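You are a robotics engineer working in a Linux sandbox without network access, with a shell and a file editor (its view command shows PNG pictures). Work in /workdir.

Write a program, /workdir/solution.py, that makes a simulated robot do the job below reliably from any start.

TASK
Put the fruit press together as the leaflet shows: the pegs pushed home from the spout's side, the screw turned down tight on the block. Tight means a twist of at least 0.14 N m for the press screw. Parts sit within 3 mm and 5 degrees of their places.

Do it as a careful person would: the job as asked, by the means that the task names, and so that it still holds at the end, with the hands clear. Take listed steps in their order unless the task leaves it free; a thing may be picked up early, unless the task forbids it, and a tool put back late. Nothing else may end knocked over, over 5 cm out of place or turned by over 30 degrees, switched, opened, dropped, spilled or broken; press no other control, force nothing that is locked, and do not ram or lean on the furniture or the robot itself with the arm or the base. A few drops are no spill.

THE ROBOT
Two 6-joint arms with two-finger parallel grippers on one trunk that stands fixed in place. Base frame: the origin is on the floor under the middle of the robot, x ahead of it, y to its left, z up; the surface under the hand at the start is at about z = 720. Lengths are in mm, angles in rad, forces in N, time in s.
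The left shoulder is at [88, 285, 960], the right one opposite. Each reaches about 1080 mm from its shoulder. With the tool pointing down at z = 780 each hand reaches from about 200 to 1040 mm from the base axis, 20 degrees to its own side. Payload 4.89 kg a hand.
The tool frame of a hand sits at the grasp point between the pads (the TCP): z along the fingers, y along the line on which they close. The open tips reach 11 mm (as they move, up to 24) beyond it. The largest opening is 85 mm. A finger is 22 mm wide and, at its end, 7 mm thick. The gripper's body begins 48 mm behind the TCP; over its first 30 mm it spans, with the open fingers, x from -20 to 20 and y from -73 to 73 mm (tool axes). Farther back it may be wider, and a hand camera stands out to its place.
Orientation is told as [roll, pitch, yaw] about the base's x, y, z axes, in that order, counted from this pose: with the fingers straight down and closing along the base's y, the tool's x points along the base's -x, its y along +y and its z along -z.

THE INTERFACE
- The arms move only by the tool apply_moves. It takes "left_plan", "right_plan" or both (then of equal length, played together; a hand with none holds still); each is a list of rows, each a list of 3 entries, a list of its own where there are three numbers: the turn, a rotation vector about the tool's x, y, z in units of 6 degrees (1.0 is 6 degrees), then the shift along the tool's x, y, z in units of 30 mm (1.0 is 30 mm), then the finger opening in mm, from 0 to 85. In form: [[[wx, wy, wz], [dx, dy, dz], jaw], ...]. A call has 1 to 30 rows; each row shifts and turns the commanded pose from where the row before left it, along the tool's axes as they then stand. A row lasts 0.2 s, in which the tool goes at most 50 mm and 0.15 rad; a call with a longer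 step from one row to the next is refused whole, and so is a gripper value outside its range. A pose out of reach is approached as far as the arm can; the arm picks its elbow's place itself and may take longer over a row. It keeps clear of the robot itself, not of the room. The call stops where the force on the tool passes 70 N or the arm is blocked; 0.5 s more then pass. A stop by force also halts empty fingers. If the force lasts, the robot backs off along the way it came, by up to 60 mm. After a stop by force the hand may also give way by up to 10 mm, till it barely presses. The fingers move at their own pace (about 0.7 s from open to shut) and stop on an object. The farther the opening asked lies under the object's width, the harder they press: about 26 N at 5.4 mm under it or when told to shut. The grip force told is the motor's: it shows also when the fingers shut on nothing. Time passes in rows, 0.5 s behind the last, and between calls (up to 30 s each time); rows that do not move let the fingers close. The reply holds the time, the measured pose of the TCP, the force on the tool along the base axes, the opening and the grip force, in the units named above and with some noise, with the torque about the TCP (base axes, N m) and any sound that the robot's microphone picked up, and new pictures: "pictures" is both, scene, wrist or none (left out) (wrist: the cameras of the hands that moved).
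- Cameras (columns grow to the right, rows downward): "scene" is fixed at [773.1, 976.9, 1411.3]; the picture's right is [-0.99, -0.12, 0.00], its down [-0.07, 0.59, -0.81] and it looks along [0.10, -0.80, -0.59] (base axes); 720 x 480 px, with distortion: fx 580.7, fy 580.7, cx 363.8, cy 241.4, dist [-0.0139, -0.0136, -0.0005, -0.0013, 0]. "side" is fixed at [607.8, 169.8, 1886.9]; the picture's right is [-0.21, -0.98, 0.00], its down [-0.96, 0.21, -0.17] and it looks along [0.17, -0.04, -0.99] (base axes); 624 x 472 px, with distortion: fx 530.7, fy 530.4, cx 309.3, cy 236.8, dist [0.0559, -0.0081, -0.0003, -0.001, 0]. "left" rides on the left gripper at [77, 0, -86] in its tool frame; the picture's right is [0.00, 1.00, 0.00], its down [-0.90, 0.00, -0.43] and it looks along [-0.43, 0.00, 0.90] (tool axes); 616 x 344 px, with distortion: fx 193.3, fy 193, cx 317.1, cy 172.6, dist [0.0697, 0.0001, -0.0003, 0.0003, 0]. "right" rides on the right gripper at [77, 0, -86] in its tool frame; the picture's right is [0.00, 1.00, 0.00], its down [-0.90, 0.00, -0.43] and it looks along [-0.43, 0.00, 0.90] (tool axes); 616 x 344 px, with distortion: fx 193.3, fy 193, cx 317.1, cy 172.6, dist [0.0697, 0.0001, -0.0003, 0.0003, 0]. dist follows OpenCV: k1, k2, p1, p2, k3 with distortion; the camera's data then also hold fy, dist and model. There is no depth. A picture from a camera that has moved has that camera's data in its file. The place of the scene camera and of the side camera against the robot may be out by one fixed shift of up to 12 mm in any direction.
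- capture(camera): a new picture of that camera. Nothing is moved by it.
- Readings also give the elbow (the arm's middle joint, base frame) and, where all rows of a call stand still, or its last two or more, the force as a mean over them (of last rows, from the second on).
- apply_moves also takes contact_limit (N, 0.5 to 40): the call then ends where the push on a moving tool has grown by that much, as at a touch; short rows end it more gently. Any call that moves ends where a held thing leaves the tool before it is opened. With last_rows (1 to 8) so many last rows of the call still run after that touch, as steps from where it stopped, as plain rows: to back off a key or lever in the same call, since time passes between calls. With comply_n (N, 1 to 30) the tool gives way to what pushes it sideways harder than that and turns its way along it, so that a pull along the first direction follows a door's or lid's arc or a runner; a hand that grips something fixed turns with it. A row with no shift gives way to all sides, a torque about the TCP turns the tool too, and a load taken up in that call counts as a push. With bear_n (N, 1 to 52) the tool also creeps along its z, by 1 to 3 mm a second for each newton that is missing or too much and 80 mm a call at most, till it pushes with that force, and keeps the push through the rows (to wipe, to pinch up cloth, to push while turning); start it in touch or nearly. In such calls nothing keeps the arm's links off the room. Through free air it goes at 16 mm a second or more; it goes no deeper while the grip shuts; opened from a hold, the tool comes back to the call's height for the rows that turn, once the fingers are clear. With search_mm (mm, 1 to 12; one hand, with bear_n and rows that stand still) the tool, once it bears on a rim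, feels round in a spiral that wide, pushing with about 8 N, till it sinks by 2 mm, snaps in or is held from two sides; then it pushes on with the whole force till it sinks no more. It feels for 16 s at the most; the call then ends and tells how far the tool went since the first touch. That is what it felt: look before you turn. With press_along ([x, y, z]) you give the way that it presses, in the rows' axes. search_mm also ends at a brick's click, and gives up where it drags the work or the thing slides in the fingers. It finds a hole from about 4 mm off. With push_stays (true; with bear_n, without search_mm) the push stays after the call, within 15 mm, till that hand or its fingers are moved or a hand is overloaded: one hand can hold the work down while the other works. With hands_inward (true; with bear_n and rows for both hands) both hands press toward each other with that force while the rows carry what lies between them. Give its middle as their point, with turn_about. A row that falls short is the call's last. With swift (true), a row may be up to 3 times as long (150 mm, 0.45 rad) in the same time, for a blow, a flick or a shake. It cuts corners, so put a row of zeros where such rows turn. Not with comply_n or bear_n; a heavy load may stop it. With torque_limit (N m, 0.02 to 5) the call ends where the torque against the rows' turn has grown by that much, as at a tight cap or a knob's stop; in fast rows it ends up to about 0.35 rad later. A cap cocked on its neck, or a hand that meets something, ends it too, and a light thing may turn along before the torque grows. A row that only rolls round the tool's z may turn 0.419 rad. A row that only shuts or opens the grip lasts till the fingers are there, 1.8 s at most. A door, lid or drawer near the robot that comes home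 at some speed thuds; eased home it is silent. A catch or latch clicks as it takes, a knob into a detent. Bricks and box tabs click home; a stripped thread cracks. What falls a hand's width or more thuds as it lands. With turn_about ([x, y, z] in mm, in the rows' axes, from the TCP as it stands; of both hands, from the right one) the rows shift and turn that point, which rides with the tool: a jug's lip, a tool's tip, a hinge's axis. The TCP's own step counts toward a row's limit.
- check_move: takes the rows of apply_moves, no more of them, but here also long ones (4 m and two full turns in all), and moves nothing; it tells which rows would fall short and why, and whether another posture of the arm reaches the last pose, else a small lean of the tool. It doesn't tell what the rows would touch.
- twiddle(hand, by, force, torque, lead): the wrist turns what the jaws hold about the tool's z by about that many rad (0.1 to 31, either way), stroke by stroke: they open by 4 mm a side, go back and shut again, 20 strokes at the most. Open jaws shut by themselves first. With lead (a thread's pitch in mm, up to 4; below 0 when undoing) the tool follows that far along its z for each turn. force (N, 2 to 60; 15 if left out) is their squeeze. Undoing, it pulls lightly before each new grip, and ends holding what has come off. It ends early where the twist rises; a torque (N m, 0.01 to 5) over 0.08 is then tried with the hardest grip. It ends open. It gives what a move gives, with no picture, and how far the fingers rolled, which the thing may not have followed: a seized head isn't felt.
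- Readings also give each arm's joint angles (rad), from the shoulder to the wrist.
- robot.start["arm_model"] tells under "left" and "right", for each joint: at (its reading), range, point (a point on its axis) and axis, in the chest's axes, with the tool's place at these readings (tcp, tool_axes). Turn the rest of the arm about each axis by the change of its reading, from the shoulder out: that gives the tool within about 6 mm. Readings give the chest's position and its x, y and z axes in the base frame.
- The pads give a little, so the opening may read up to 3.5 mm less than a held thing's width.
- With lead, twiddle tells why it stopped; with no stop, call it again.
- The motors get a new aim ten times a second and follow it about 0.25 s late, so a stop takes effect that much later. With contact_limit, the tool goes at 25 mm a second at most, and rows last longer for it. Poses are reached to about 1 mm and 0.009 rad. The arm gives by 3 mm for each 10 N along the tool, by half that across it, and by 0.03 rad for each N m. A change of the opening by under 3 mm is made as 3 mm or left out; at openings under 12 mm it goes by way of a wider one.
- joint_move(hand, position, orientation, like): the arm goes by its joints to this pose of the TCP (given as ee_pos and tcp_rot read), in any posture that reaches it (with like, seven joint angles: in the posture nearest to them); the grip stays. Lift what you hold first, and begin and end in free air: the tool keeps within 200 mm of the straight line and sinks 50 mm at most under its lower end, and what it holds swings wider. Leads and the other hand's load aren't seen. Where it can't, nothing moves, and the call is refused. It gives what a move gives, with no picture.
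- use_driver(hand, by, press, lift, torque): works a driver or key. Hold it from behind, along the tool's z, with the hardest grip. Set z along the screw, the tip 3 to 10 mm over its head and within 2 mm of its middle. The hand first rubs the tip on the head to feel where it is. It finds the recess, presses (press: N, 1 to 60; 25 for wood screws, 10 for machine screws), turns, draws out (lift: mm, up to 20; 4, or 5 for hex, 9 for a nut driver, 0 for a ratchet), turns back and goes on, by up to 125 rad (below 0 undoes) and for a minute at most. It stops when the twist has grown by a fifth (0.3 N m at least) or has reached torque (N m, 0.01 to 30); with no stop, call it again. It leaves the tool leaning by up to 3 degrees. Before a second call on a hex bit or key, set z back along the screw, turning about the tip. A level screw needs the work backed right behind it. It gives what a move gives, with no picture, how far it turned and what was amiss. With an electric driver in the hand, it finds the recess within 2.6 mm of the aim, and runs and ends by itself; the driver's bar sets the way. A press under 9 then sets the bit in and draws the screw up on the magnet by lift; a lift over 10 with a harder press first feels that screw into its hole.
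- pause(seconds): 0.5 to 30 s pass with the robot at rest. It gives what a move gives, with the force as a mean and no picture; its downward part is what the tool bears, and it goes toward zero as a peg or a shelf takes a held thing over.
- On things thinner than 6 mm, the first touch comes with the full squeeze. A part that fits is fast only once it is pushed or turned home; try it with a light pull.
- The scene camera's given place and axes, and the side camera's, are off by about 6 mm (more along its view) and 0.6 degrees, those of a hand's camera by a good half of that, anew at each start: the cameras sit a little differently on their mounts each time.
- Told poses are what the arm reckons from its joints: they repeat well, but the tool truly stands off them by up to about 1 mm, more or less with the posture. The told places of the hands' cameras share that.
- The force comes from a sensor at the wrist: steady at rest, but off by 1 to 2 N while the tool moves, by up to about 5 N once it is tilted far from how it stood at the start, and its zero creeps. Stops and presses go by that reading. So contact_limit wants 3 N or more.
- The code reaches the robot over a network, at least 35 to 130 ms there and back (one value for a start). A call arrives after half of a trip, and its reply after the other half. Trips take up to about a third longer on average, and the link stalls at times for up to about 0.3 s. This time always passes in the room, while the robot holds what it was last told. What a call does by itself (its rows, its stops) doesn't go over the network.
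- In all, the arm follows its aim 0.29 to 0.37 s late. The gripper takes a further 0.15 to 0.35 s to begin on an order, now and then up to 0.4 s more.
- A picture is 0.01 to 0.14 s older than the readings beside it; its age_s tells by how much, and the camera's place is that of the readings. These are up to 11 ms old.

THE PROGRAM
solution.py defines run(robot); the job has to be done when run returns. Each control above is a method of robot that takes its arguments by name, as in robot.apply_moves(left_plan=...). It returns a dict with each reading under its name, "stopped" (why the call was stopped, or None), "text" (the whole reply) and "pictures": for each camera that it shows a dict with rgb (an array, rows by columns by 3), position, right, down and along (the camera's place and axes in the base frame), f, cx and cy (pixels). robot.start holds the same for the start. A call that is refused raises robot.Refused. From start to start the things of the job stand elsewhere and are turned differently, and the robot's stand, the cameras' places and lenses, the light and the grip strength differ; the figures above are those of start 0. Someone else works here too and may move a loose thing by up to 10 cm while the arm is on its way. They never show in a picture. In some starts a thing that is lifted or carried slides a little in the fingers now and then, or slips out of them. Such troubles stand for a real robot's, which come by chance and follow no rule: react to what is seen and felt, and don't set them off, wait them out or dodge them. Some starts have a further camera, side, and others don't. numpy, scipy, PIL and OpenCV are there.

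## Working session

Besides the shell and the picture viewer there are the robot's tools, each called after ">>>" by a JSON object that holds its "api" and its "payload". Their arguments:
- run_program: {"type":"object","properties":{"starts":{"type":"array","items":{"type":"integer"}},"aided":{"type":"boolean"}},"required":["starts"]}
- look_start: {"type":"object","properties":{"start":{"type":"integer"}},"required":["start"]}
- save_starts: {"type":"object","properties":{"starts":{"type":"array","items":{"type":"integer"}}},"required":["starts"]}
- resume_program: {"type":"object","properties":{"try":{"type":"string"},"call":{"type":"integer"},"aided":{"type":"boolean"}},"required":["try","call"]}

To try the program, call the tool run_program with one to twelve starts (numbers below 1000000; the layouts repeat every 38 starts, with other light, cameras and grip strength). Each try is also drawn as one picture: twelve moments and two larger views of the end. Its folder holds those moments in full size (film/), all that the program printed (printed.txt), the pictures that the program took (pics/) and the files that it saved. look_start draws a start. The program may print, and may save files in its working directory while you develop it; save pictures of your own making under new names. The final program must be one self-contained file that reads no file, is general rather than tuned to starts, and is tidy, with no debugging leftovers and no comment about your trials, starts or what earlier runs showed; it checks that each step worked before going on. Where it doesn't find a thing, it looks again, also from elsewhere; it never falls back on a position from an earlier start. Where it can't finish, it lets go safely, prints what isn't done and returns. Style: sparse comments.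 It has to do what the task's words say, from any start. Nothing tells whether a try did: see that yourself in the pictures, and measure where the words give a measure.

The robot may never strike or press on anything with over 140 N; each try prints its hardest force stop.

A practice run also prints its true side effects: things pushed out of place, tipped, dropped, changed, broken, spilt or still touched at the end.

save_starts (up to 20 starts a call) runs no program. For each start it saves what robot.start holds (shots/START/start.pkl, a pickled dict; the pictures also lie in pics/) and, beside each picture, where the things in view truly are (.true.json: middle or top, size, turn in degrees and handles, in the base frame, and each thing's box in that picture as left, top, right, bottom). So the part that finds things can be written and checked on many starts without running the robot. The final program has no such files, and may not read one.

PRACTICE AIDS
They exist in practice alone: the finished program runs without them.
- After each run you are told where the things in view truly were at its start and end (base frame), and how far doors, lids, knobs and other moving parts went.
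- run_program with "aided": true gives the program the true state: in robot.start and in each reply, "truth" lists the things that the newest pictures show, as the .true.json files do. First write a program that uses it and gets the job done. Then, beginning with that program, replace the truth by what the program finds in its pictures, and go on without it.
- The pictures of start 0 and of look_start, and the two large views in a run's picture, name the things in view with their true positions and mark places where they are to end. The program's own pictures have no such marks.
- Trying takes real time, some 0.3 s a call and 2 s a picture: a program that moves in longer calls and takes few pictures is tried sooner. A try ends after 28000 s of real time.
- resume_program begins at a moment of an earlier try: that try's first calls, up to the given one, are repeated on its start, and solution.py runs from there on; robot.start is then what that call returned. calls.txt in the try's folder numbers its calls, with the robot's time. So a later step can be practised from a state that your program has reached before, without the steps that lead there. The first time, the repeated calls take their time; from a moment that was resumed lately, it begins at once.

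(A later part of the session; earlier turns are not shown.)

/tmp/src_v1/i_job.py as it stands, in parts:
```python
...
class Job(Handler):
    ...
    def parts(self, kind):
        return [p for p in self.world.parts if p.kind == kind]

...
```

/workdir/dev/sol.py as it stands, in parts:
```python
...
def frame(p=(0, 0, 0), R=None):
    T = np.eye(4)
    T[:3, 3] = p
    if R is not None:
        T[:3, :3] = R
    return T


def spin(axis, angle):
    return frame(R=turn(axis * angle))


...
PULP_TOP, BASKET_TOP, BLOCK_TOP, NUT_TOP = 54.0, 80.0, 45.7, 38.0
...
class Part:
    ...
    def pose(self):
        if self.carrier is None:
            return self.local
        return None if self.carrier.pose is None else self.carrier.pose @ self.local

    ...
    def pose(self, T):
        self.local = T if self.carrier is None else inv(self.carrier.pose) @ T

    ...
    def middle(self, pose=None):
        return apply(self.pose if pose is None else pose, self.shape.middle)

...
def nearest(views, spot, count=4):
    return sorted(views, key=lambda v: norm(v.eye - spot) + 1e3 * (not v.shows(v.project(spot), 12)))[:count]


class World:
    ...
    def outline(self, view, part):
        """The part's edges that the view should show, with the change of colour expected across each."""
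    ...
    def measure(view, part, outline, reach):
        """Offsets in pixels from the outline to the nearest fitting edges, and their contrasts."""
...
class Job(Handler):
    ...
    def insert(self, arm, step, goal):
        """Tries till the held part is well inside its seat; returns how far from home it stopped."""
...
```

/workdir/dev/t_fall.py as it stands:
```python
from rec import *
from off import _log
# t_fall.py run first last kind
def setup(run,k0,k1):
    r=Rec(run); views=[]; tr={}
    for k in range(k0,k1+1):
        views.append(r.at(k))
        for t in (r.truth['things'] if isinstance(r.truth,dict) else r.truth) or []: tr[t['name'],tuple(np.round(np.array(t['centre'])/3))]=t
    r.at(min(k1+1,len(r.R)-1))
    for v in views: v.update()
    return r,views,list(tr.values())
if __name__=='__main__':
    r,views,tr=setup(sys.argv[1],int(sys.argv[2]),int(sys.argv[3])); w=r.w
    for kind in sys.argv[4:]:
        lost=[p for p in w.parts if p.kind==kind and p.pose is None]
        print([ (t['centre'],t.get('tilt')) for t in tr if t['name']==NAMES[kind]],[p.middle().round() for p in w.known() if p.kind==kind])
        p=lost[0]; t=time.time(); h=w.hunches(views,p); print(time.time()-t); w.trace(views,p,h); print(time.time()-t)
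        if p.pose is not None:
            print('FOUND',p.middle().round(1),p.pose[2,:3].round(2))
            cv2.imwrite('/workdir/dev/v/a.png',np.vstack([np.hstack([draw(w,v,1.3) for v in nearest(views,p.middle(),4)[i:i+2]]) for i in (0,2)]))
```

>>> {"api": "resume_program", "payload": {"try": "018_start110", "call": 219, "aided": true}}

```text
start 110: the program ran to its end; ended at 538 s after 88 calls; force stops 0; side effects: none; picture: runs/019_start110/film.png
truly, at the start (base frame, mm): press base middle [833.0, 45.0, 764.0], turned -89.0 degrees; press post middle [722.0, 257.0, 738.0], turned -87.0 degrees; press post middle [840.0, 341.0, 738.0], turned -85.0 degrees; press peg middle [636.0, 167.0, 728.0], turned -91.0 degrees; press peg middle [637.0, 108.0, 728.0], turned -90.0 degrees; press peg middle [652.0, 30.0, 728.0], turned -70.0 degrees; press peg middle [633.0, -47.0, 728.0], turned -93.0 degrees; slatted basket middle [805.0, -158.0, 760.0], turned 122.0 degrees; pressing block middle [662.0, -149.0, 743.0], turned -174.0 degrees; press beam middle [841.0, 466.0, 739.0], turned 155.0 degrees; press screw middle [850.0, -346.0, 737.0], turned -137.0 degrees; screw block middle [740.0, -290.0, 740.0], turned -90.0 degrees
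truly, at the end (base frame, mm): press base middle [808.0, 61.0, 764.0], turned -120.0 degrees; press post middle [762.0, -20.0, 853.0], turned -120.0 degrees; press post middle [856.0, 139.0, 853.0], turned -120.0 degrees; press peg middle [636.0, 167.0, 728.0], turned -91.0 degrees; press peg middle [844.0, 147.0, 755.0], turned -120.0 degrees; press peg middle [637.0, 41.0, 729.0], turned -40.0 degrees; press peg middle [751.0, -13.0, 755.0], turned -120.0 degrees; slatted basket middle [900.0, -159.0, 760.0], turned 131.0 degrees; pressing block middle [662.0, -149.0, 743.0], turned -174.0 degrees; press beam middle [841.0, 466.0, 739.0], turned 155.0 degrees; press screw middle [850.0, -346.0, 737.0], turned -137.0 degrees
...........................................................................................................................................................................................................................................................................................................................................................................................................................................................................................................................................................................................................................................................................................................................................................................................................................................................................................................................................................................................................................................................................................................................................................................................................................................................................................................................................................................................................................................................................................................................................................................................................................................................................................................................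........................................................................................................................................................................................................................................................................................................................................................................................................................................................................................................................................................................................................................................................................................................................................................................................................................................................................
```

>>> {"api": "resume_program", "payload": {"try": "017_start81", "call": 59, "aided": true}}

```text
start 81: the program ran to its end; ended at 319 s after 92 calls; force stops 0; side effects: none; picture: runs/020_start81/film.png
truly, at the start (base frame, mm): press base middle [856.0, 37.0, 764.0], turned -62.0 degrees; press post middle [724.0, 239.0, 738.0], turned -83.0 degrees; press post middle [713.0, 325.0, 738.0], turned -91.0 degrees; press peg middle [631.0, 143.0, 728.0], turned -88.0 degrees; press peg middle [638.0, 67.0, 728.0], turned -92.0 degrees; press peg middle [648.0, 2.0, 728.0], turned -92.0 degrees; press peg middle [630.0, -67.0, 728.0], turned -85.0 degrees; slatted basket middle [913.0, -218.0, 760.0], turned 137.0 degrees; pressing block middle [789.0, -183.0, 743.0], turned -179.0 degrees; press beam middle [701.0, 510.0, 739.0], turned -91.0 degrees; press screw middle [898.0, -369.0, 737.0], turned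 -146.0 degrees; screw block middle [740.0, -290.0, 740.0], turned -90.0 degrees
truly, at the end (base frame, mm): press base middle [793.0, 39.0, 764.0], turned -90.0 degrees; press post middle [794.0, -52.0, 853.0], turned -91.0 degrees; press post middle [713.0, 325.0, 738.0], turned -91.0 degrees; press peg middle [631.0, 143.0, 728.0], turned -88.0 degrees; press peg middle [638.0, 67.0, 728.0], turned -92.0 degrees; press peg middle [648.0, 2.0, 728.0], turned -92.0 degrees; press peg middle [607.0, -73.0, 729.0], turned -101.0 degrees; slatted basket middle [913.0, -218.0, 760.0], turned 137.0 degrees; pressing block middle [789.0, -183.0, 743.0], turned -179.0 degrees; press beam middle [701.0, 510.0, 739.0], turned -91.0 degrees; press screw middle [898.0, -369.0, 737.0], turned -146.0 degrees
................................................................................................................................................................................................................................................................................................................................................................................................................................................................................................................................................................................................................................................................................................................................................................................................................................................................................................................................................................................................................................................................................................................................................................................................................................................................................................................................................................................................................................................................................................................................................................................................................................................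...................................................................................................................................................................................................................................................................................................................................................................................................................................................................................................................................................................................................................................................................................................................................................................................................................................................................................................................................................
```

```bash
cd /workdir/dev; python3 brief.py 019 | cut -c1-300; python3 brief.py 020 | cut -c1-300; cat > /tmp/d.py <<'EOF'
import sys; sys.path.insert(0,'/workdir/dev')
from t_fall import *
def pulp(w,views,p):
    out=[]
    for v in views:
        o=w.outline(v,p)
        if o is None: continue
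        k=(o[4]==1)&(np.abs(o[0][:,2]-PULP_TOP)<0.1)
        if k.sum()<4: continue
        off,con=w.measure(v,p,o,2); out+=list(con[k])
    return len(out),np.round(np.percentile(out,[25,50,75]),1) if out else None
for run,k0,k1 in [('018_start110',42,55),('018_start110',0,13),('018_start106',52,65),('018_start112',78,91),('018_start105',48,61),('016_start63',0,13),('016_start64',0,13),('016_start65',0,13),('016_start66',0,13),('016_start67',0,13),('016_start68',0,13),('016_start69',0,13),('018_start111',50,71)]:
    r,views,tr=setup(run,k0,k1); p=r.w.parts[4]
    if p.pose is None: continue
    near=nearest(views,p.middle(),6); a=pulp(r.w,near,p); p.pose=p.pose@frame(Z*80)@spin(Y,np.pi)
    print(run,k0,a,pulp(r.w,near,p))
EOF
OMP_NUM_THREADS=1 python3 /tmp/d.py
```

```text
019_start110 site [809.2 59.8 720.1] 59.57 peg pegR* basketR 
   !!458s #18 the fingers met something above the basket!!  basketR 
   !!530s #33 the fingers met something above the basket!!
020_start81 conf#13:peg,1.88,q0.19 TR#17:post [718.3 -57.5 772.7] [-0.2 -9.2 3.8] 0.96 site [794.7 39.6 719.9] 89.80 post postR* postR {Not further}
018_start110 42 (57, array([0.6, 0.7, 1. ])) (0, None)
018_start110 0 (103, array([19.8, 28.2, 46.7])) (0, None)
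018_start106 52 (65, array([16.2, 27.5, 38.2])) (0, None)
018_start112 78 (94, array([15.3, 30.9, 46.8])) (0, None)
018_start105 48 (96, array([26.7, 36.6, 54.9])) (0, None)
016_start63 0 (42, array([20.5, 28.3, 41.5])) (0, None)
016_start64 0 (9, array([18.5, 24. , 52.2])) (0, None)
016_start65 0 (10, array([ 9.2,  9.5, 14.2])) (0, None)
016_start66 0 (96, array([16.6, 23.3, 30.7])) (0, None)
016_start67 0 (38, array([16.8, 27.8, 36.5])) (0, None)
016_start68 0 (15, array([20.2, 27.2, 38.9])) (0, None)
016_start69 0 (26, array([25.3, 28.9, 38.2])) (0, None)
018_start111 50 (198, array([13.8, 23.5, 34.4])) (0, None)
```

```bash
cd /workdir; ls; wc -l src/*; ls dev; cat dev/final.py; cat dev/build.sh; cat dev/run1.py; cat dev/hooks.py
```

```text
__pycache__
dev
pics
runs
shots
solution.py
src
start0
  200 src/a_geom.py
  160 src/b_shapes.py
  102 src/c_arm.py
  464 src/d_vision.py
  212 src/e_motion.py
  122 src/f_look.py
  151 src/g_plan.py
  145 src/h_hands.py
  394 src/i_job.py
 1950 total
all.txt
ba.py
brief.py
build.sh
cols.py
common.py
crop.py
dbg.py
dimfit.py
dims.json
drop.sh
e1.py
e2.py
e3.py
e4.py
ed.py
final.py
fz.py
heldzoom.py
hooks.py
inhand.py
lay.py
lib0.py
mkheld.py
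mkresume.py
mktours.py
mont.py
moves.py
off.py
param.py
rec.py
run1.py
run2.py
run3.py
showlog.py
slides.py
sol.py
summ.py
t1.py
t_bask.py
t_cal.py
t_dbg.py
t_fall.py
t_flip.py
t_held.py
t_lean.py
t_misfit.py
t_moved.py
t_plan.py
t_route.py
t_show.py
t_site.py
t_survey.py
td.py
tours
tp.py
v
vis0.py
world0.py
zoom.py
import ast,glob,sys
src=''.join(open(f).read() for f in sorted(glob.glob('/workdir/src/[a-z]_*.py')))
drop=set()
for n in ast.walk(ast.parse(src)):
    if isinstance(n,ast.Expr) and isinstance(n.value,ast.Call) and getattr(n.value.func,'id','')=='log':
        drop|=set(range(n.lineno,n.end_lineno+1))
out=''.join(l for i,l in enumerate(src.splitlines(True),1) if i not in drop)
out+='\n\ndef run(robot):\n    Job(robot).work()\n'
tree=ast.parse(out); assert 'log(' not in out.replace('np.log(','')
for f in ast.walk(tree):
    if isinstance(f,ast.FunctionDef):
        st={n.id for n in ast.walk(f) if isinstance(n,ast.Name) and isinstance(n.ctx,ast.Store)}|{a.arg for a in f.args.args}
        ld={n.id for n in ast.walk(f) if isinstance(n,ast.Name) and isinstance(n.ctx,ast.Load)}
        if st-ld-{'_','self'}: print('unused in',f.name,st-ld-{'_','self'})
names={n.id for n in ast.walk(tree) if isinstance(n,ast.Name) and isinstance(n.ctx,ast.Load)}|{n.attr for n in ast.walk(tree) if isinstance(n,ast.Attribute) and isinstance(n.ctx,ast.Load)}
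defs={n.name for n in ast.walk(tree) if isinstance(n,(ast.FunctionDef,ast.ClassDef))}|{n.id for n in ast.walk(tree) if isinstance(n,ast.Name) and isinstance(n.ctx,ast.Store)}|{n.attr for n in ast.walk(tree) if isinstance(n,ast.Attribute) and isinstance(n.ctx,ast.Store)}
print('never read:',defs-names-{'_','run','__init__'})
print('long lines:',sum(len(l)>125 for l in out.split('\n')),'lines',out.count('\n'))
open('/workdir/solution.py','w').write(out)
#!/bin/bash
# usage: build.sh [extra dev files...]
cd /workdir; cat src/[a-z]_*.py > dev/sol.py; cat dev/sol.py "$@" > solution.py; python3 -m py_compile solution.py
def run(robot):
    rig=Job(robot); record(rig)
    try: rig.work()
    finally: dump(robot,rig)


import pickle, time
CLOCK=[0]
def log(*a):
    def f(x):
        if isinstance(x,(np.ndarray,tuple,list)) and len(x) and not isinstance(x[0],str): return '['+' '.join(f'{v:.1f}' for v in np.ravel(x))+']'
        if isinstance(x,(float,np.floating)): return f'{x:.2f}'
        return str(x)
    print(*map(f,a), flush=True)
REC=[]; CALLS=[]
NAMES={'base':'press base','beam':'press beam','post':'press post','peg':'press peg','basket':'slatted basket','block':'pressing block','stand':'screw block','screw':'press screw'}
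def record(rig):
    robot=rig.robot
    class R:
        def __getattr__(s,k):
            f=getattr(robot,k)
            if k not in ('apply_moves','pause'): return f
            def g(**kw):
                r=f(**kw); CALLS.append({k:v for k,v in r.items() if k not in('pictures','text','truth')}); CLOCK[0]=r['t']
                snd=[l for l in r['text'].split('\n') if 'sound' in l or 'thud' in l or 'crack' in l]
                if snd: log('SOUND',r['t'],*snd)
                return r
            return g
        def capture(s,camera):
            r=robot.capture(camera=camera); w=rig.world
            REC.append(dict(cam=camera,pic=r['pictures'][camera],arms={a.name:(a.pose,a.width,a.correction) for a in rig.arms},z=w.z,t=CLOCK[0],
                parts=[(p.pose,getattr(p.carrier,'name',None),p.local,p.step and STEPS.index(p.step)+1,getattr(p.carrier,'held_grip',None)) for p in w.parts],truth=r.get('truth')))
            print(f'  #{len(REC)-1}@{CLOCK[0]:.0f}',end='')
            arm=rig.left if camera=='left' else rig.right; T=r.get('truth'); p=arm.held
            if T and p:
                c=[t for t in (T['things'] if isinstance(T,dict) else T) if t['name']==NAMES[p.kind]]
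                P=arm.pose@arm.held_grip
                if c:
                    t=min(c,key=lambda t:norm(np.array(t['centre'])-p.middle(P))); ax=P[2,0 if p.kind=='peg' else 2]
                    print(' TRUE',np.round((t['centre']-p.middle(P))@arm.pose[:3,:3]).astype(int),'tilt',t.get('tilt'),round(np.degrees(np.arccos(np.clip(ax,-1,1)))),end='')
            return r
    rig.robot=R()
def dump(robot,rig):
    pickle.dump((robot.start,REC,rig.world.inland>0,rig.world.ground),open('rec.pkl','wb'))
    pickle.dump(CALLS,open('calls.pkl','wb'))
    print('.'*2700)
```

```bash
cd /workdir; cat src/f_look.py
```

```text
# ---------------------------------------------------------------- finding the parts

# x, y (for the left arm), height over the table, yaw and lean in degrees.
STATIONS = np.array([(620, 520, 200, 0, -15), (830, 520, 180, -80, -5), (840, 330, 170, 0, 15), (640, 280, 170, 85, 5),
                     (630, 90, 190, 0, -15), (810, 130, 170, -75, 22), (820, 60, 170, 45, 15)])
DETOURS = np.array([(0, 0, 0, 0, 0), (40, 70, -15, 35, 5), (-50, -60, 20, -35, 10)])


class Watcher(Rig):
    def __init__(self, robot):
        super().__init__(robot)
        self.base = self.world.parts[0]
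        self.tours, self.calibrated = 0, False

    def loose(self):
        return [p for p in self.world.known() if p is not self.base and not p.carrier]

    def tour(self):
        views, stations = [], STATIONS + DETOURS[self.tours % len(DETOURS)]
        self.tours += 1
        for arm in self.arms:
            self.park(self.other(arm))
            for x, y, height, yaw, lean in stations:
                for extra in (0, 60, 120, 180):
                    T = frame((x, y * arm.side, self.world.z + height), pointing(rad(yaw) * arm.side, rad(lean)))
                    T = self.raised(arm, T, T[2, 3] + extra)
                    if arm.slack(T) > 3 and self.clearance(arm, [T], 40)[0] > 25:
                        self.travel(arm, T, 40)
                        views.append(self.see(arm))
                        break
        return views

    def first_look(self, views):
        """Finds all parts and, by them, learns how the cameras sit on their mounts."""
        world = self.world
        for _ in range(5):
            rough = len(world.known()) < 7
            for part in world.parts:
                part.pose = None
            before = np.array([arm.correction for arm in self.arms])
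            world.map_table(views)
            world.detect(views, [p for p in world.parts if p.kind != "screw" or not rough], 4.0 if rough else 1.2)
            reaches = (12, 10, 8, 7, 6, 5, 4, 3) if rough else (6, 4, 3, 2, 2, 1.5)
            for _ in range(2):
                world.fit(views, {p: world.freedom(p) for p in world.known()}, reaches, calibrate=True)
            for view in views:
                view.mask()
            log("  survey", *[arm.correction for arm in self.arms], world.z, len(world.known()))
            change = np.abs([arm.correction for arm in self.arms] - before).max()
            self.calibrated = not rough and len(world.known()) > 6 and change < 1
            if self.calibrated:
                break
        world.detect(views, [p for p in world.parts if p.pose is None])
        world.map_fixtures(views)

    def still_there(self, views, part, least=0.45):
        """Refines the place of a part that stands on the table, and tells whether the views confirm it."""
        before = part.pose
        self.world.fit(views, {part: self.world.freedom(part)})
        confirmed = self.world.quality(views, part)[0] >= least
        log("  confirm", part.kind, *gap(before, part.pose), *self.world.quality(views, part))
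        if not confirmed:
            part.pose = before
        return confirmed

    def inspect(self, part):
        """Close views of the place where the part seems to be, from different sides."""
        world, spot, options = self.world, part.middle(), []
        points = apply(part.pose, part.shape.points)
        for arm, yaw, lean in itertools.product(self.arms, ROUND[::2], rad((-5, 20, 45))):
            for distance in np.array([70, 130]) + 0.8 * part.shape.radius:
                T = frame(spot, pointing(yaw, lean)) @ frame((-44, 0, -distance))
                if arm.slack(T) > 6 and self.clearance(arm, [T], 85, alone=True)[0] > 25:
                    eye = (T @ arm.mount)[:3, 3]
                    depth = world.cast(eye, unit(points - eye))[0]
                    seen = np.mean(depth > norm(points - eye, axis=1) - 12)
                    options.append((seen / (distance + 100) * (1 + (arm.side * spot[1] > 0)), eye - spot, arm, T))
                    break
        chosen, views = [], []
        for _ in range(min(4, len(options))):
            chosen.append(max(options, key=lambda o: o[0] * min([0.9] + [angle_between(o[1], c[1]) for c in chosen])))
        for _, _, arm, T in chosen:
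            with contextlib.suppress(Trouble):
                self.park(self.other(arm))
                self.travel(arm, T, 85)
                views.append(self.see(arm))
        return views

    def search(self, views, part):
        """Looks closely for a part that has fallen and may lean on something or lie on its side."""
        poses = self.world.hunches(views, part)[:1] if part.pose is None else [part.pose]
        if poses:
            part.pose = poses[0]
            views += self.inspect(part)
            part.pose = None
            self.world.trace(views, part, poses + self.world.hunches(views, part), CONVINCING[part.kind] + 0.05)

    def look_again(self, views):
        world, site = self.world, self.base.pose
        for part in [p for p in world.known() if not p.carrier]:
            if not self.still_there(nearest(views, part.middle(), 6), part, 0.45 if part is self.base else 0.6):
                part.pose = None
        for part in [p for p in world.parts if p.pose is None and not p.carrier]:
            world.detect(views, [part])
            if part is self.base:
                if part.pose is None and any(p.step for p in world.parts):
                    part.pose = site
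            elif part.pose is None or world.quality(nearest(views, part.middle()), part)[0] < 0.85:
                self.search(views, part)

    def take_stock(self):
        views = []
        for _ in DETOURS:
            views += self.tour()
            if self.calibrated or any(p.step for p in self.world.parts):
                self.look_again(views)
            else:
                self.first_look(views)
            if all(p.pose is not None for p in self.world.parts if p.kind != "stand"):
                return
```

```bash
cd /workdir; cat src/a_geom.py src/b_shapes.py
```

```text
"""Assembles the fruit press: posts, lower pegs, basket, block, beam, upper pegs, screw."""
import collections
import contextlib
import functools
import itertools
import operator

import cv2
import numpy as np
from scipy import ndimage
from scipy.spatial.distance import cdist
from scipy.spatial.transform import Rotation

X, Y, Z = np.eye(3)
DOWN = np.diag([-1.0, 1.0, -1.0])
HANDS = ("left", "right")
rad = np.radians
norm = np.linalg.norm
ROUND = rad(np.arange(0, 360, 15))


def unit(v):
    v = np.asarray(v, float)
    return v / np.maximum(norm(v, axis=-1, keepdims=True), 1e-12)


def turn(vector):
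    return cv2.Rodrigues(np.asarray(vector, float))[0]


def rotvec(R):
    return Rotation.from_matrix(R).as_rotvec()


def frame(p=(0, 0, 0), R=None):
    T = np.eye(4)
    T[:3, 3] = p
    if R is not None:
        T[:3, :3] = R
    return T


def spin(axis, angle):
    return frame(R=turn(axis * angle))


def flat(x, y, z, yaw):
    return frame((x, y, z), turn(Z * yaw))


def inv(T):
    return frame(-T[:3, :3].T @ T[:3, 3], T[:3, :3].T)


def apply(T, points):
    return np.asarray(points, float) @ T[:3, :3].T + T[:3, 3]


def shifted(T, d):
    return frame(d) @ T


def heading(v):
    return np.arctan2(v[1], v[0])


def wrap(angle):
    return (angle + np.pi) % (2 * np.pi) - np.pi


def angle_between(a, b):
    return np.arccos(np.clip(unit(a) @ unit(b), -1, 1))


def gap(A, B):
    """Distance and angle between two poses."""
    return norm(A[:3, 3] - B[:3, 3]), norm(rotvec(A[:3, :3].T @ B[:3, :3]))


def blend(A, B, s):
    w = rotvec(A[:3, :3].T @ B[:3, :3])
    return frame(A[:3, 3] * (1 - s) + B[:3, 3] * s, A[:3, :3] @ turn(w * s))


# ---------------------------------------------------------------- solids

TABLE, WOOD, RED, METAL, BROWN, HOLE, OTHER = range(7)


def line_points(a, b, step):
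    a, b = np.asarray(a, float), np.asarray(b, float)
    n = max(1, int(round(norm(b - a) / step)))
    s = (np.arange(n)[:, None] + 0.5) / n
    return a + s * (b - a), np.tile(unit(b - a), (n, 1))


def slab(o, d, lo, hi):
    d = np.where(np.abs(d) < 1e-9, 1e-9, d)
    a, b = (lo - o) / d, (hi - o) / d
    return np.minimum(a, b), np.maximum(a, b)


class Box:
    def __init__(self, x, y, z, stuff=WOOD, traced=True):
        self.lo, self.hi = np.sort(np.array([x, y, z], float), axis=1).T
        self.stuff, self.traced = stuff, traced

    def hit(self, o, d):
        near, far = slab(o, d, self.lo, self.hi)
        t = near.max(1)
        return np.where((t < far.min(1)) & (t > 0), t, np.inf), near.argmax(1)

    def distance(self, P):
        q = np.maximum(self.lo - P, P - self.hi)
        return norm(np.maximum(q, 0), axis=-1) + np.minimum(q.max(-1), 0)

    def edges(self, eye, step):
        for k in range(3):
            i, j = (k + 1) % 3, (k + 2) % 3
            if self.hi[k] - self.lo[k] < 2 and self.stuff == HOLE:
                continue
            for u, v in itertools.product((self.lo[i], self.hi[i]), (self.lo[j], self.hi[j])):
                a, b = self.lo.copy(), self.hi.copy()
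                a[i] = b[i] = u
                a[j] = b[j] = v
                yield line_points(a, b, step)


class Rod:
    """A cylinder or tube along one axis of its part."""

    def __init__(self, axis, span, r, stuff=WOOD, at=(0, 0, 0), bore=0.0, traced=True):
        self.k, self.across = axis, [(axis + 1) % 3, (axis + 2) % 3]
        self.span, self.r, self.bore = sorted(span), r, bore
        self.at, self.stuff, self.traced = np.array(at, float), stuff, traced

    def hit(self, o, d):
        o2, d2 = (o - self.at)[self.across], d[:, self.across]
        a, b = np.maximum((d2 * d2).sum(1), 1e-12), d2 @ o2

        def within(r):
            disc = b * b - a * (o2 @ o2 - r * r)
            root = np.sqrt(np.maximum(disc, 0))
            return np.where(disc > 0, (-b - root) / a, np.inf), (root - b) / a

        near, far = slab(o[self.k], d[:, self.k], *self.span)
        enter, leave = within(self.r)
        t, face = np.maximum(near, enter), (enter > near).astype(int)
        if self.bore:
            enter, out = within(self.bore)
            hollow = (t > enter) & (t < out)
            t, face = np.where(hollow, out, t), np.where(hollow, 2, face)
        return np.where((t < np.minimum(far, leave)) & (t > 0), t, np.inf), face

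    def distance(self, P):
        r = norm((P - self.at)[..., self.across], axis=-1)
        a = np.maximum(r - self.r, self.bore - r) if self.bore else r - self.r
        b = np.maximum(self.span[0] - P[..., self.k], P[..., self.k] - self.span[1])
        return np.hypot(np.maximum(a, 0), np.maximum(b, 0)) + np.minimum(np.maximum(a, b), 0)

    def edges(self, eye, step):
        axis, (u, v) = np.eye(3)[self.k], np.eye(3)[self.across]
        for r in filter(None, (self.r, self.bore)):
            n = max(12, int(2 * np.pi * round(r) / step))
            a = np.arange(n)[:, None] * 2 * np.pi / n
            for s in self.span:
                yield self.at + axis * s + r * (np.cos(a) * u + np.sin(a) * v), np.cos(a) * v - np.sin(a) * u
        if eye is not None and self.stuff != HOLE:
            e = (eye - self.at)[self.across]
            if norm(e) > self.r:
                for side in (-1, 1):
                    a = heading(e) + side * np.arccos(self.r / norm(e))
                    p = self.at + self.r * (np.cos(a) * u + np.sin(a) * v)
                    yield line_points(p + axis * self.span[0], p + axis * self.span[1], step)


class Prism(Rod):
    """A rod with flat sides, which may taper; radii go to the middles of the sides at its two ends."""

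    def __init__(self, axis, span, radii, sides, stuff):
        super().__init__(axis, span, max(radii) / np.cos(np.pi / sides), stuff)
        along, (u, v) = np.eye(3)[axis], np.eye(3)[self.across]
        a = (np.arange(sides)[:, None] + 0.5) * 2 * np.pi / sides
        ring = (np.cos(a) * u + np.sin(a) * v) / np.cos(np.pi / sides)
        self.ends = low, high = [along * s + ring * r for s, r in zip(span, radii)]
        self.normals = np.vstack([np.cross(np.roll(low, -1, 0) - low, high - low), -along, along])
        self.offsets = (self.normals * np.vstack([low, low[0], high[0]])).sum(1)

    def hit(self, o, d):
        rate = d @ self.normals.T
        t = (self.offsets - self.normals @ o) / np.where(np.abs(rate) < 1e-9, 1e-9, rate)
        near = np.where(rate < 0, t, -np.inf)
        first = near.max(1)
        return np.where((first < np.where(rate < 0, np.inf, t).min(1)) & (first > 0), first, np.inf), near.argmax(1)

    def edges(self, eye, step):
        low, high = self.ends
        for starts, stops in ((low, high), (low, np.roll(low, 1, 0)), (high, np.roll(high, 1, 0))):
            for a, b in zip(starts, stops):
                yield line_points(a, b, step)


# ---------------------------------------------------------------- the parts

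POST_X, SIDE_Y, SILL_TOP, POST_FOOT = 92.0, 24.0, 55.0, 18.0
LOW_HOLE, HIGH_HOLE, SHOULDER = 17.0, 206.2, 172.0
PAN_FLOOR, PAN_TOP = 67.0, 89.0
PULP_TOP, BASKET_TOP, BLOCK_TOP, NUT_TOP = 54.0, 80.0, 45.7, 38.0
PEG_HEAD, PEG_SHAFT = 32.0, 50.7
SCREW_TIP, KNOB, PITCH = 19.5, 110.0, 8.0


def around(half, middle=0.0):
    return middle - half, middle + half


class Shape:
    """Solids in the part's frame; rests are the ways in which it can lie on the table."""

    def __init__(self, solids, rests, yaws, level=8.0):
        self.solids, self.rests, self.yaws, self.level = solids, rests, yaws, level
        self.body = [s for s in solids if s.stuff != HOLE]
        self.points = np.vstack([p for s in self.body for p, _ in s.edges(None, 11.0)])
        self.middle = (self.points.min(0) + self.points.max(0)) / 2
        self.radius = norm(self.points - self.middle, axis=1).max() + 3
        self.axis = np.eye(3)[np.ptp(self.points, axis=0).argmax()] if yaws else Z

    def distance(self, P):
        return np.min([s.distance(P) for s in self.body], axis=0)


def both_ends(make):
    return make(-POST_X) + make(POST_X)


def mortise(x, top):
    return Box(around(8.5, x), around(11.5), (top - 1, top + 0.05), HOLE)


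UPRIGHT = [np.eye(4)]
LYING = spin(Y, np.pi / 2) @ frame((0, 0, -115))
SHAPES = {
    "base": Shape(
        [Box(around(125), around(SIDE_Y), (15, SILL_TOP)),
         Box(around(14.8, -52), around(80), (0, 15)), Box(around(14.8, 52), around(80), (0, 15)),
         Rod(2, (SILL_TOP, 65), 52), Rod(2, (65, PAN_FLOOR), 50.8, METAL, traced=False),
         Rod(2, (65, PAN_TOP), 53.7, METAL, bore=50.8), Rod(1, (52, 83), 5.6, METAL, at=(0, 0, 71))]
        + both_ends(lambda x: [mortise(x, SILL_TOP),
                               Rod(1, around(SIDE_Y + 0.05), 4.5, HOLE, at=(x, 0, POST_FOOT + LOW_HOLE))]),
        UPRIGHT, 2 * np.pi),
    "beam": Shape(
        [Box(around(125), around(SIDE_Y), (0, 30)), Rod(2, (30, NUT_TOP), 18, RED),
         Rod(2, (NUT_TOP - 1, NUT_TOP + 0.05), 7.6, HOLE)] + both_ends(lambda x: [mortise(x, 30)]),
        UPRIGHT, np.pi),
    "post": Shape(
        [Box(around(13), around(17.5), (37, SHOULDER)),
         Box(around(8), around(11), (4, 37)), Box(around(8), around(11), (SHOULDER, 226)),
         Box(around(6.5), around(9.6), (0.2, 4)), Box(around(6.5), around(9.6), (226, 229.8)),
         Rod(1, around(11.05), 4.5, HOLE, at=(0, 0, LOW_HOLE)), Rod(1, around(11.05), 4.5, HOLE, at=(0, 0, HIGH_HOLE))],
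        [frame((0, 0, 17.5)) @ LYING @ spin(Z, np.pi / 2), frame((0, 0, 13)) @ LYING], 2 * np.pi, 14.0),
    "basket": Shape(
        [Rod(2, (0, BASKET_TOP), 42.2, bore=36.1), Rod(2, (0, PULP_TOP), 36.1),
         Rod(2, (10, 18.4), 43.1, RED, bore=41.7), Rod(2, (61, 69.5), 43.1, RED, bore=41.7)],
        UPRIGHT, 0),
    "stand": Shape([Box(around(35), around(35), (0, 40)), Rod(2, (39, 40.05), 8.3, HOLE)], UPRIGHT, np.pi / 2),
    "block": Shape(
        [Rod(2, (0, 11.6), 34.5), Rod(2, (11.6, 45), 17), Rod(2, (44.5, BLOCK_TOP), 15.1, METAL)], UPRIGHT, 0),
    "screw": Shape(
        [Prism(2, (0, 2), (3.5, 5), 8, METAL), Rod(2, (2, SCREW_TIP), 5.2, METAL), Rod(2, (SCREW_TIP, 94), 5.3, METAL),
         Rod(2, (94, 102.2), 11, RED), Prism(2, (102.2, 117.5), (24.3, 24.3), 6, RED)],
        [frame((0, 0, 16.6)) @ spin(Y, rad(80)) @ frame((0, 0, -59))], 2 * np.pi, 17.0),
    "peg": Shape(
        [Prism(0, (-PEG_HEAD, -29.2), (6.3, 8.5), 8, BROWN), Prism(0, (-29.2, -0.8), (8.5, 8.5), 8, BROWN),
         Rod(0, (-0.8, 44), 3.8, BROWN), Prism(0, (44, PEG_SHAFT), (3.7, 1.8), 8, BROWN)],
        [frame((-9.5, 0, 8.4))], 2 * np.pi),
}
# Which way may be up while a part that has fallen over is turned back: the beam on an end, round parts on their side.
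HALFWAY = {"beam": [X, -X], "basket": [turn(Z * a) @ X for a in ROUND],
           "block": [turn(Z * a) @ turn(Y * 0.48) @ X for a in ROUND]}
KIT = ["base", "beam", "post", "post", "basket", "stand", "block", "screw", "peg", "peg", "peg", "peg"]


class Part:
    """A part lies loose, or it has a carrier: the arm that holds it or, once fitted by a step, the base."""

    def __init__(self, kind):
        self.kind, self.shape = kind, SHAPES[kind]
        self.local = self.carrier = self.step = None

    @property
    def pose(self):
        if self.carrier is None:
            return self.local
        return None if self.carrier.pose is None else self.carrier.pose @ self.local

    @pose.setter
    def pose(self, T):
        self.local = T if self.carrier is None else inv(self.carrier.pose) @ T

    def hand_over(self, carrier, pose, step=None):
        self.carrier, self.step = carrier, step
        self.pose = pose

    def middle(self, pose=None):
        return apply(self.pose if pose is None else pose, self.shape.middle)

    def has_heading(self):
        return self.shape.yaws > 0 or self.pose[2, 2] < 0.97

    def pivot(self):
        """The frame in which small changes of the pose are told; in a hand its z points down between the pads."""
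        if self.step:
            return frame(self.middle(), self.carrier.pose[:3, :3])
        if self.carrier:
            tool = self.carrier.pose
            return tool @ frame((0, 0, 10), turn(Y * np.arctan2(-tool[2, 0], -tool[2, 2])))
        return frame(self.middle())

    def distance(self, P):
        """Distance of points from the part; only a lower bound for those far from it."""
        d = norm(P - self.middle(), axis=-1) - self.shape.radius
        near = d < 90
        if near.any():
            d[near] = self.shape.distance(apply(inv(self.pose), P[near]))
        return d


# ---------------------------------------------------------------- the gripper

def tip_reach(opening):
    """How far the finger tips stand out beyond the TCP."""
    return np.sqrt(57.5 ** 2 - (opening / 2 - 5.5) ** 2) - 33


def hand_hulls(opening):
    """Convex pieces of the gripper as its camera sees them."""
    t, h = tip_reach(opening), opening / 2
    finger = ([(11, h, t), (11, h + 7.5, t), (11, h, t - 38), (11, h + 9, t - 38)],
              [(14, h + 7, t - 24), (14, h + 16, t - 30), (14, h + 32, t - 57), (14, h + 1, t - 57), (14, h + 1, t - 38)],
              [(20, h, t - 48), (20, h + 14, t - 48), (20, 6, -84), (20, 20, -90)],
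              [(14, h + 32, t - 55), (14, h + 20, t - 55), (14, 66, -75), (14, 30, -90)])
    hulls = [[(k * x, s * y, z) for x, y, z in piece for k in (-1, 1)] for piece in finger for s in (-1, 1)]
    return hulls + [list(itertools.product((-22, 22), (-37, 37), (-54, -90)))]


@functools.lru_cache(None)
def hand_balls(opening):
    """The gripper, its camera and the last link as rows of x, y, z, radius; pads have radius 0."""
    t, h = tip_reach(opening), opening / 2
    finger = [(x, h + y, t - z, 0) for x in (-11, 0, 11) for y in (0, 7.5) for z in (0, 8, 17, 27)]
    knuckle = np.array([54 + opening / 10, -69 - opening * 0.3])
    for s in (0, 0.5, 1):
        y, z = np.array([h + 22, t - 57]) * (1 - s) + knuckle * s
        finger += [(x, y, z, 11) for x in (-5, 5)]
        y, z = np.array([h + 8, t - 53]) * (1 - s) + np.array([13, -84]) * s
        finger += [(x, y, z, 8) for x in (-12, 12)]
    finger += [(x, h + 10, t - 38, 8) for x in (-6, 6)] + [(0, 40, -88, 18), (0, 14, -92, 26)]
    balls = [(x, s * y, z, r) for x, y, z, r in finger for s in (-1, 1)]
    balls += [(0, 0, z, 39) for z in (-112, -135, -160, -185)] + [(0, 0, z, 43) for z in (-212, -240, -268)]
    return np.array(balls + [(80, 0, -97, 25), (66, 0, -118, 18), (48, 0, -132, 16)], float)
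```

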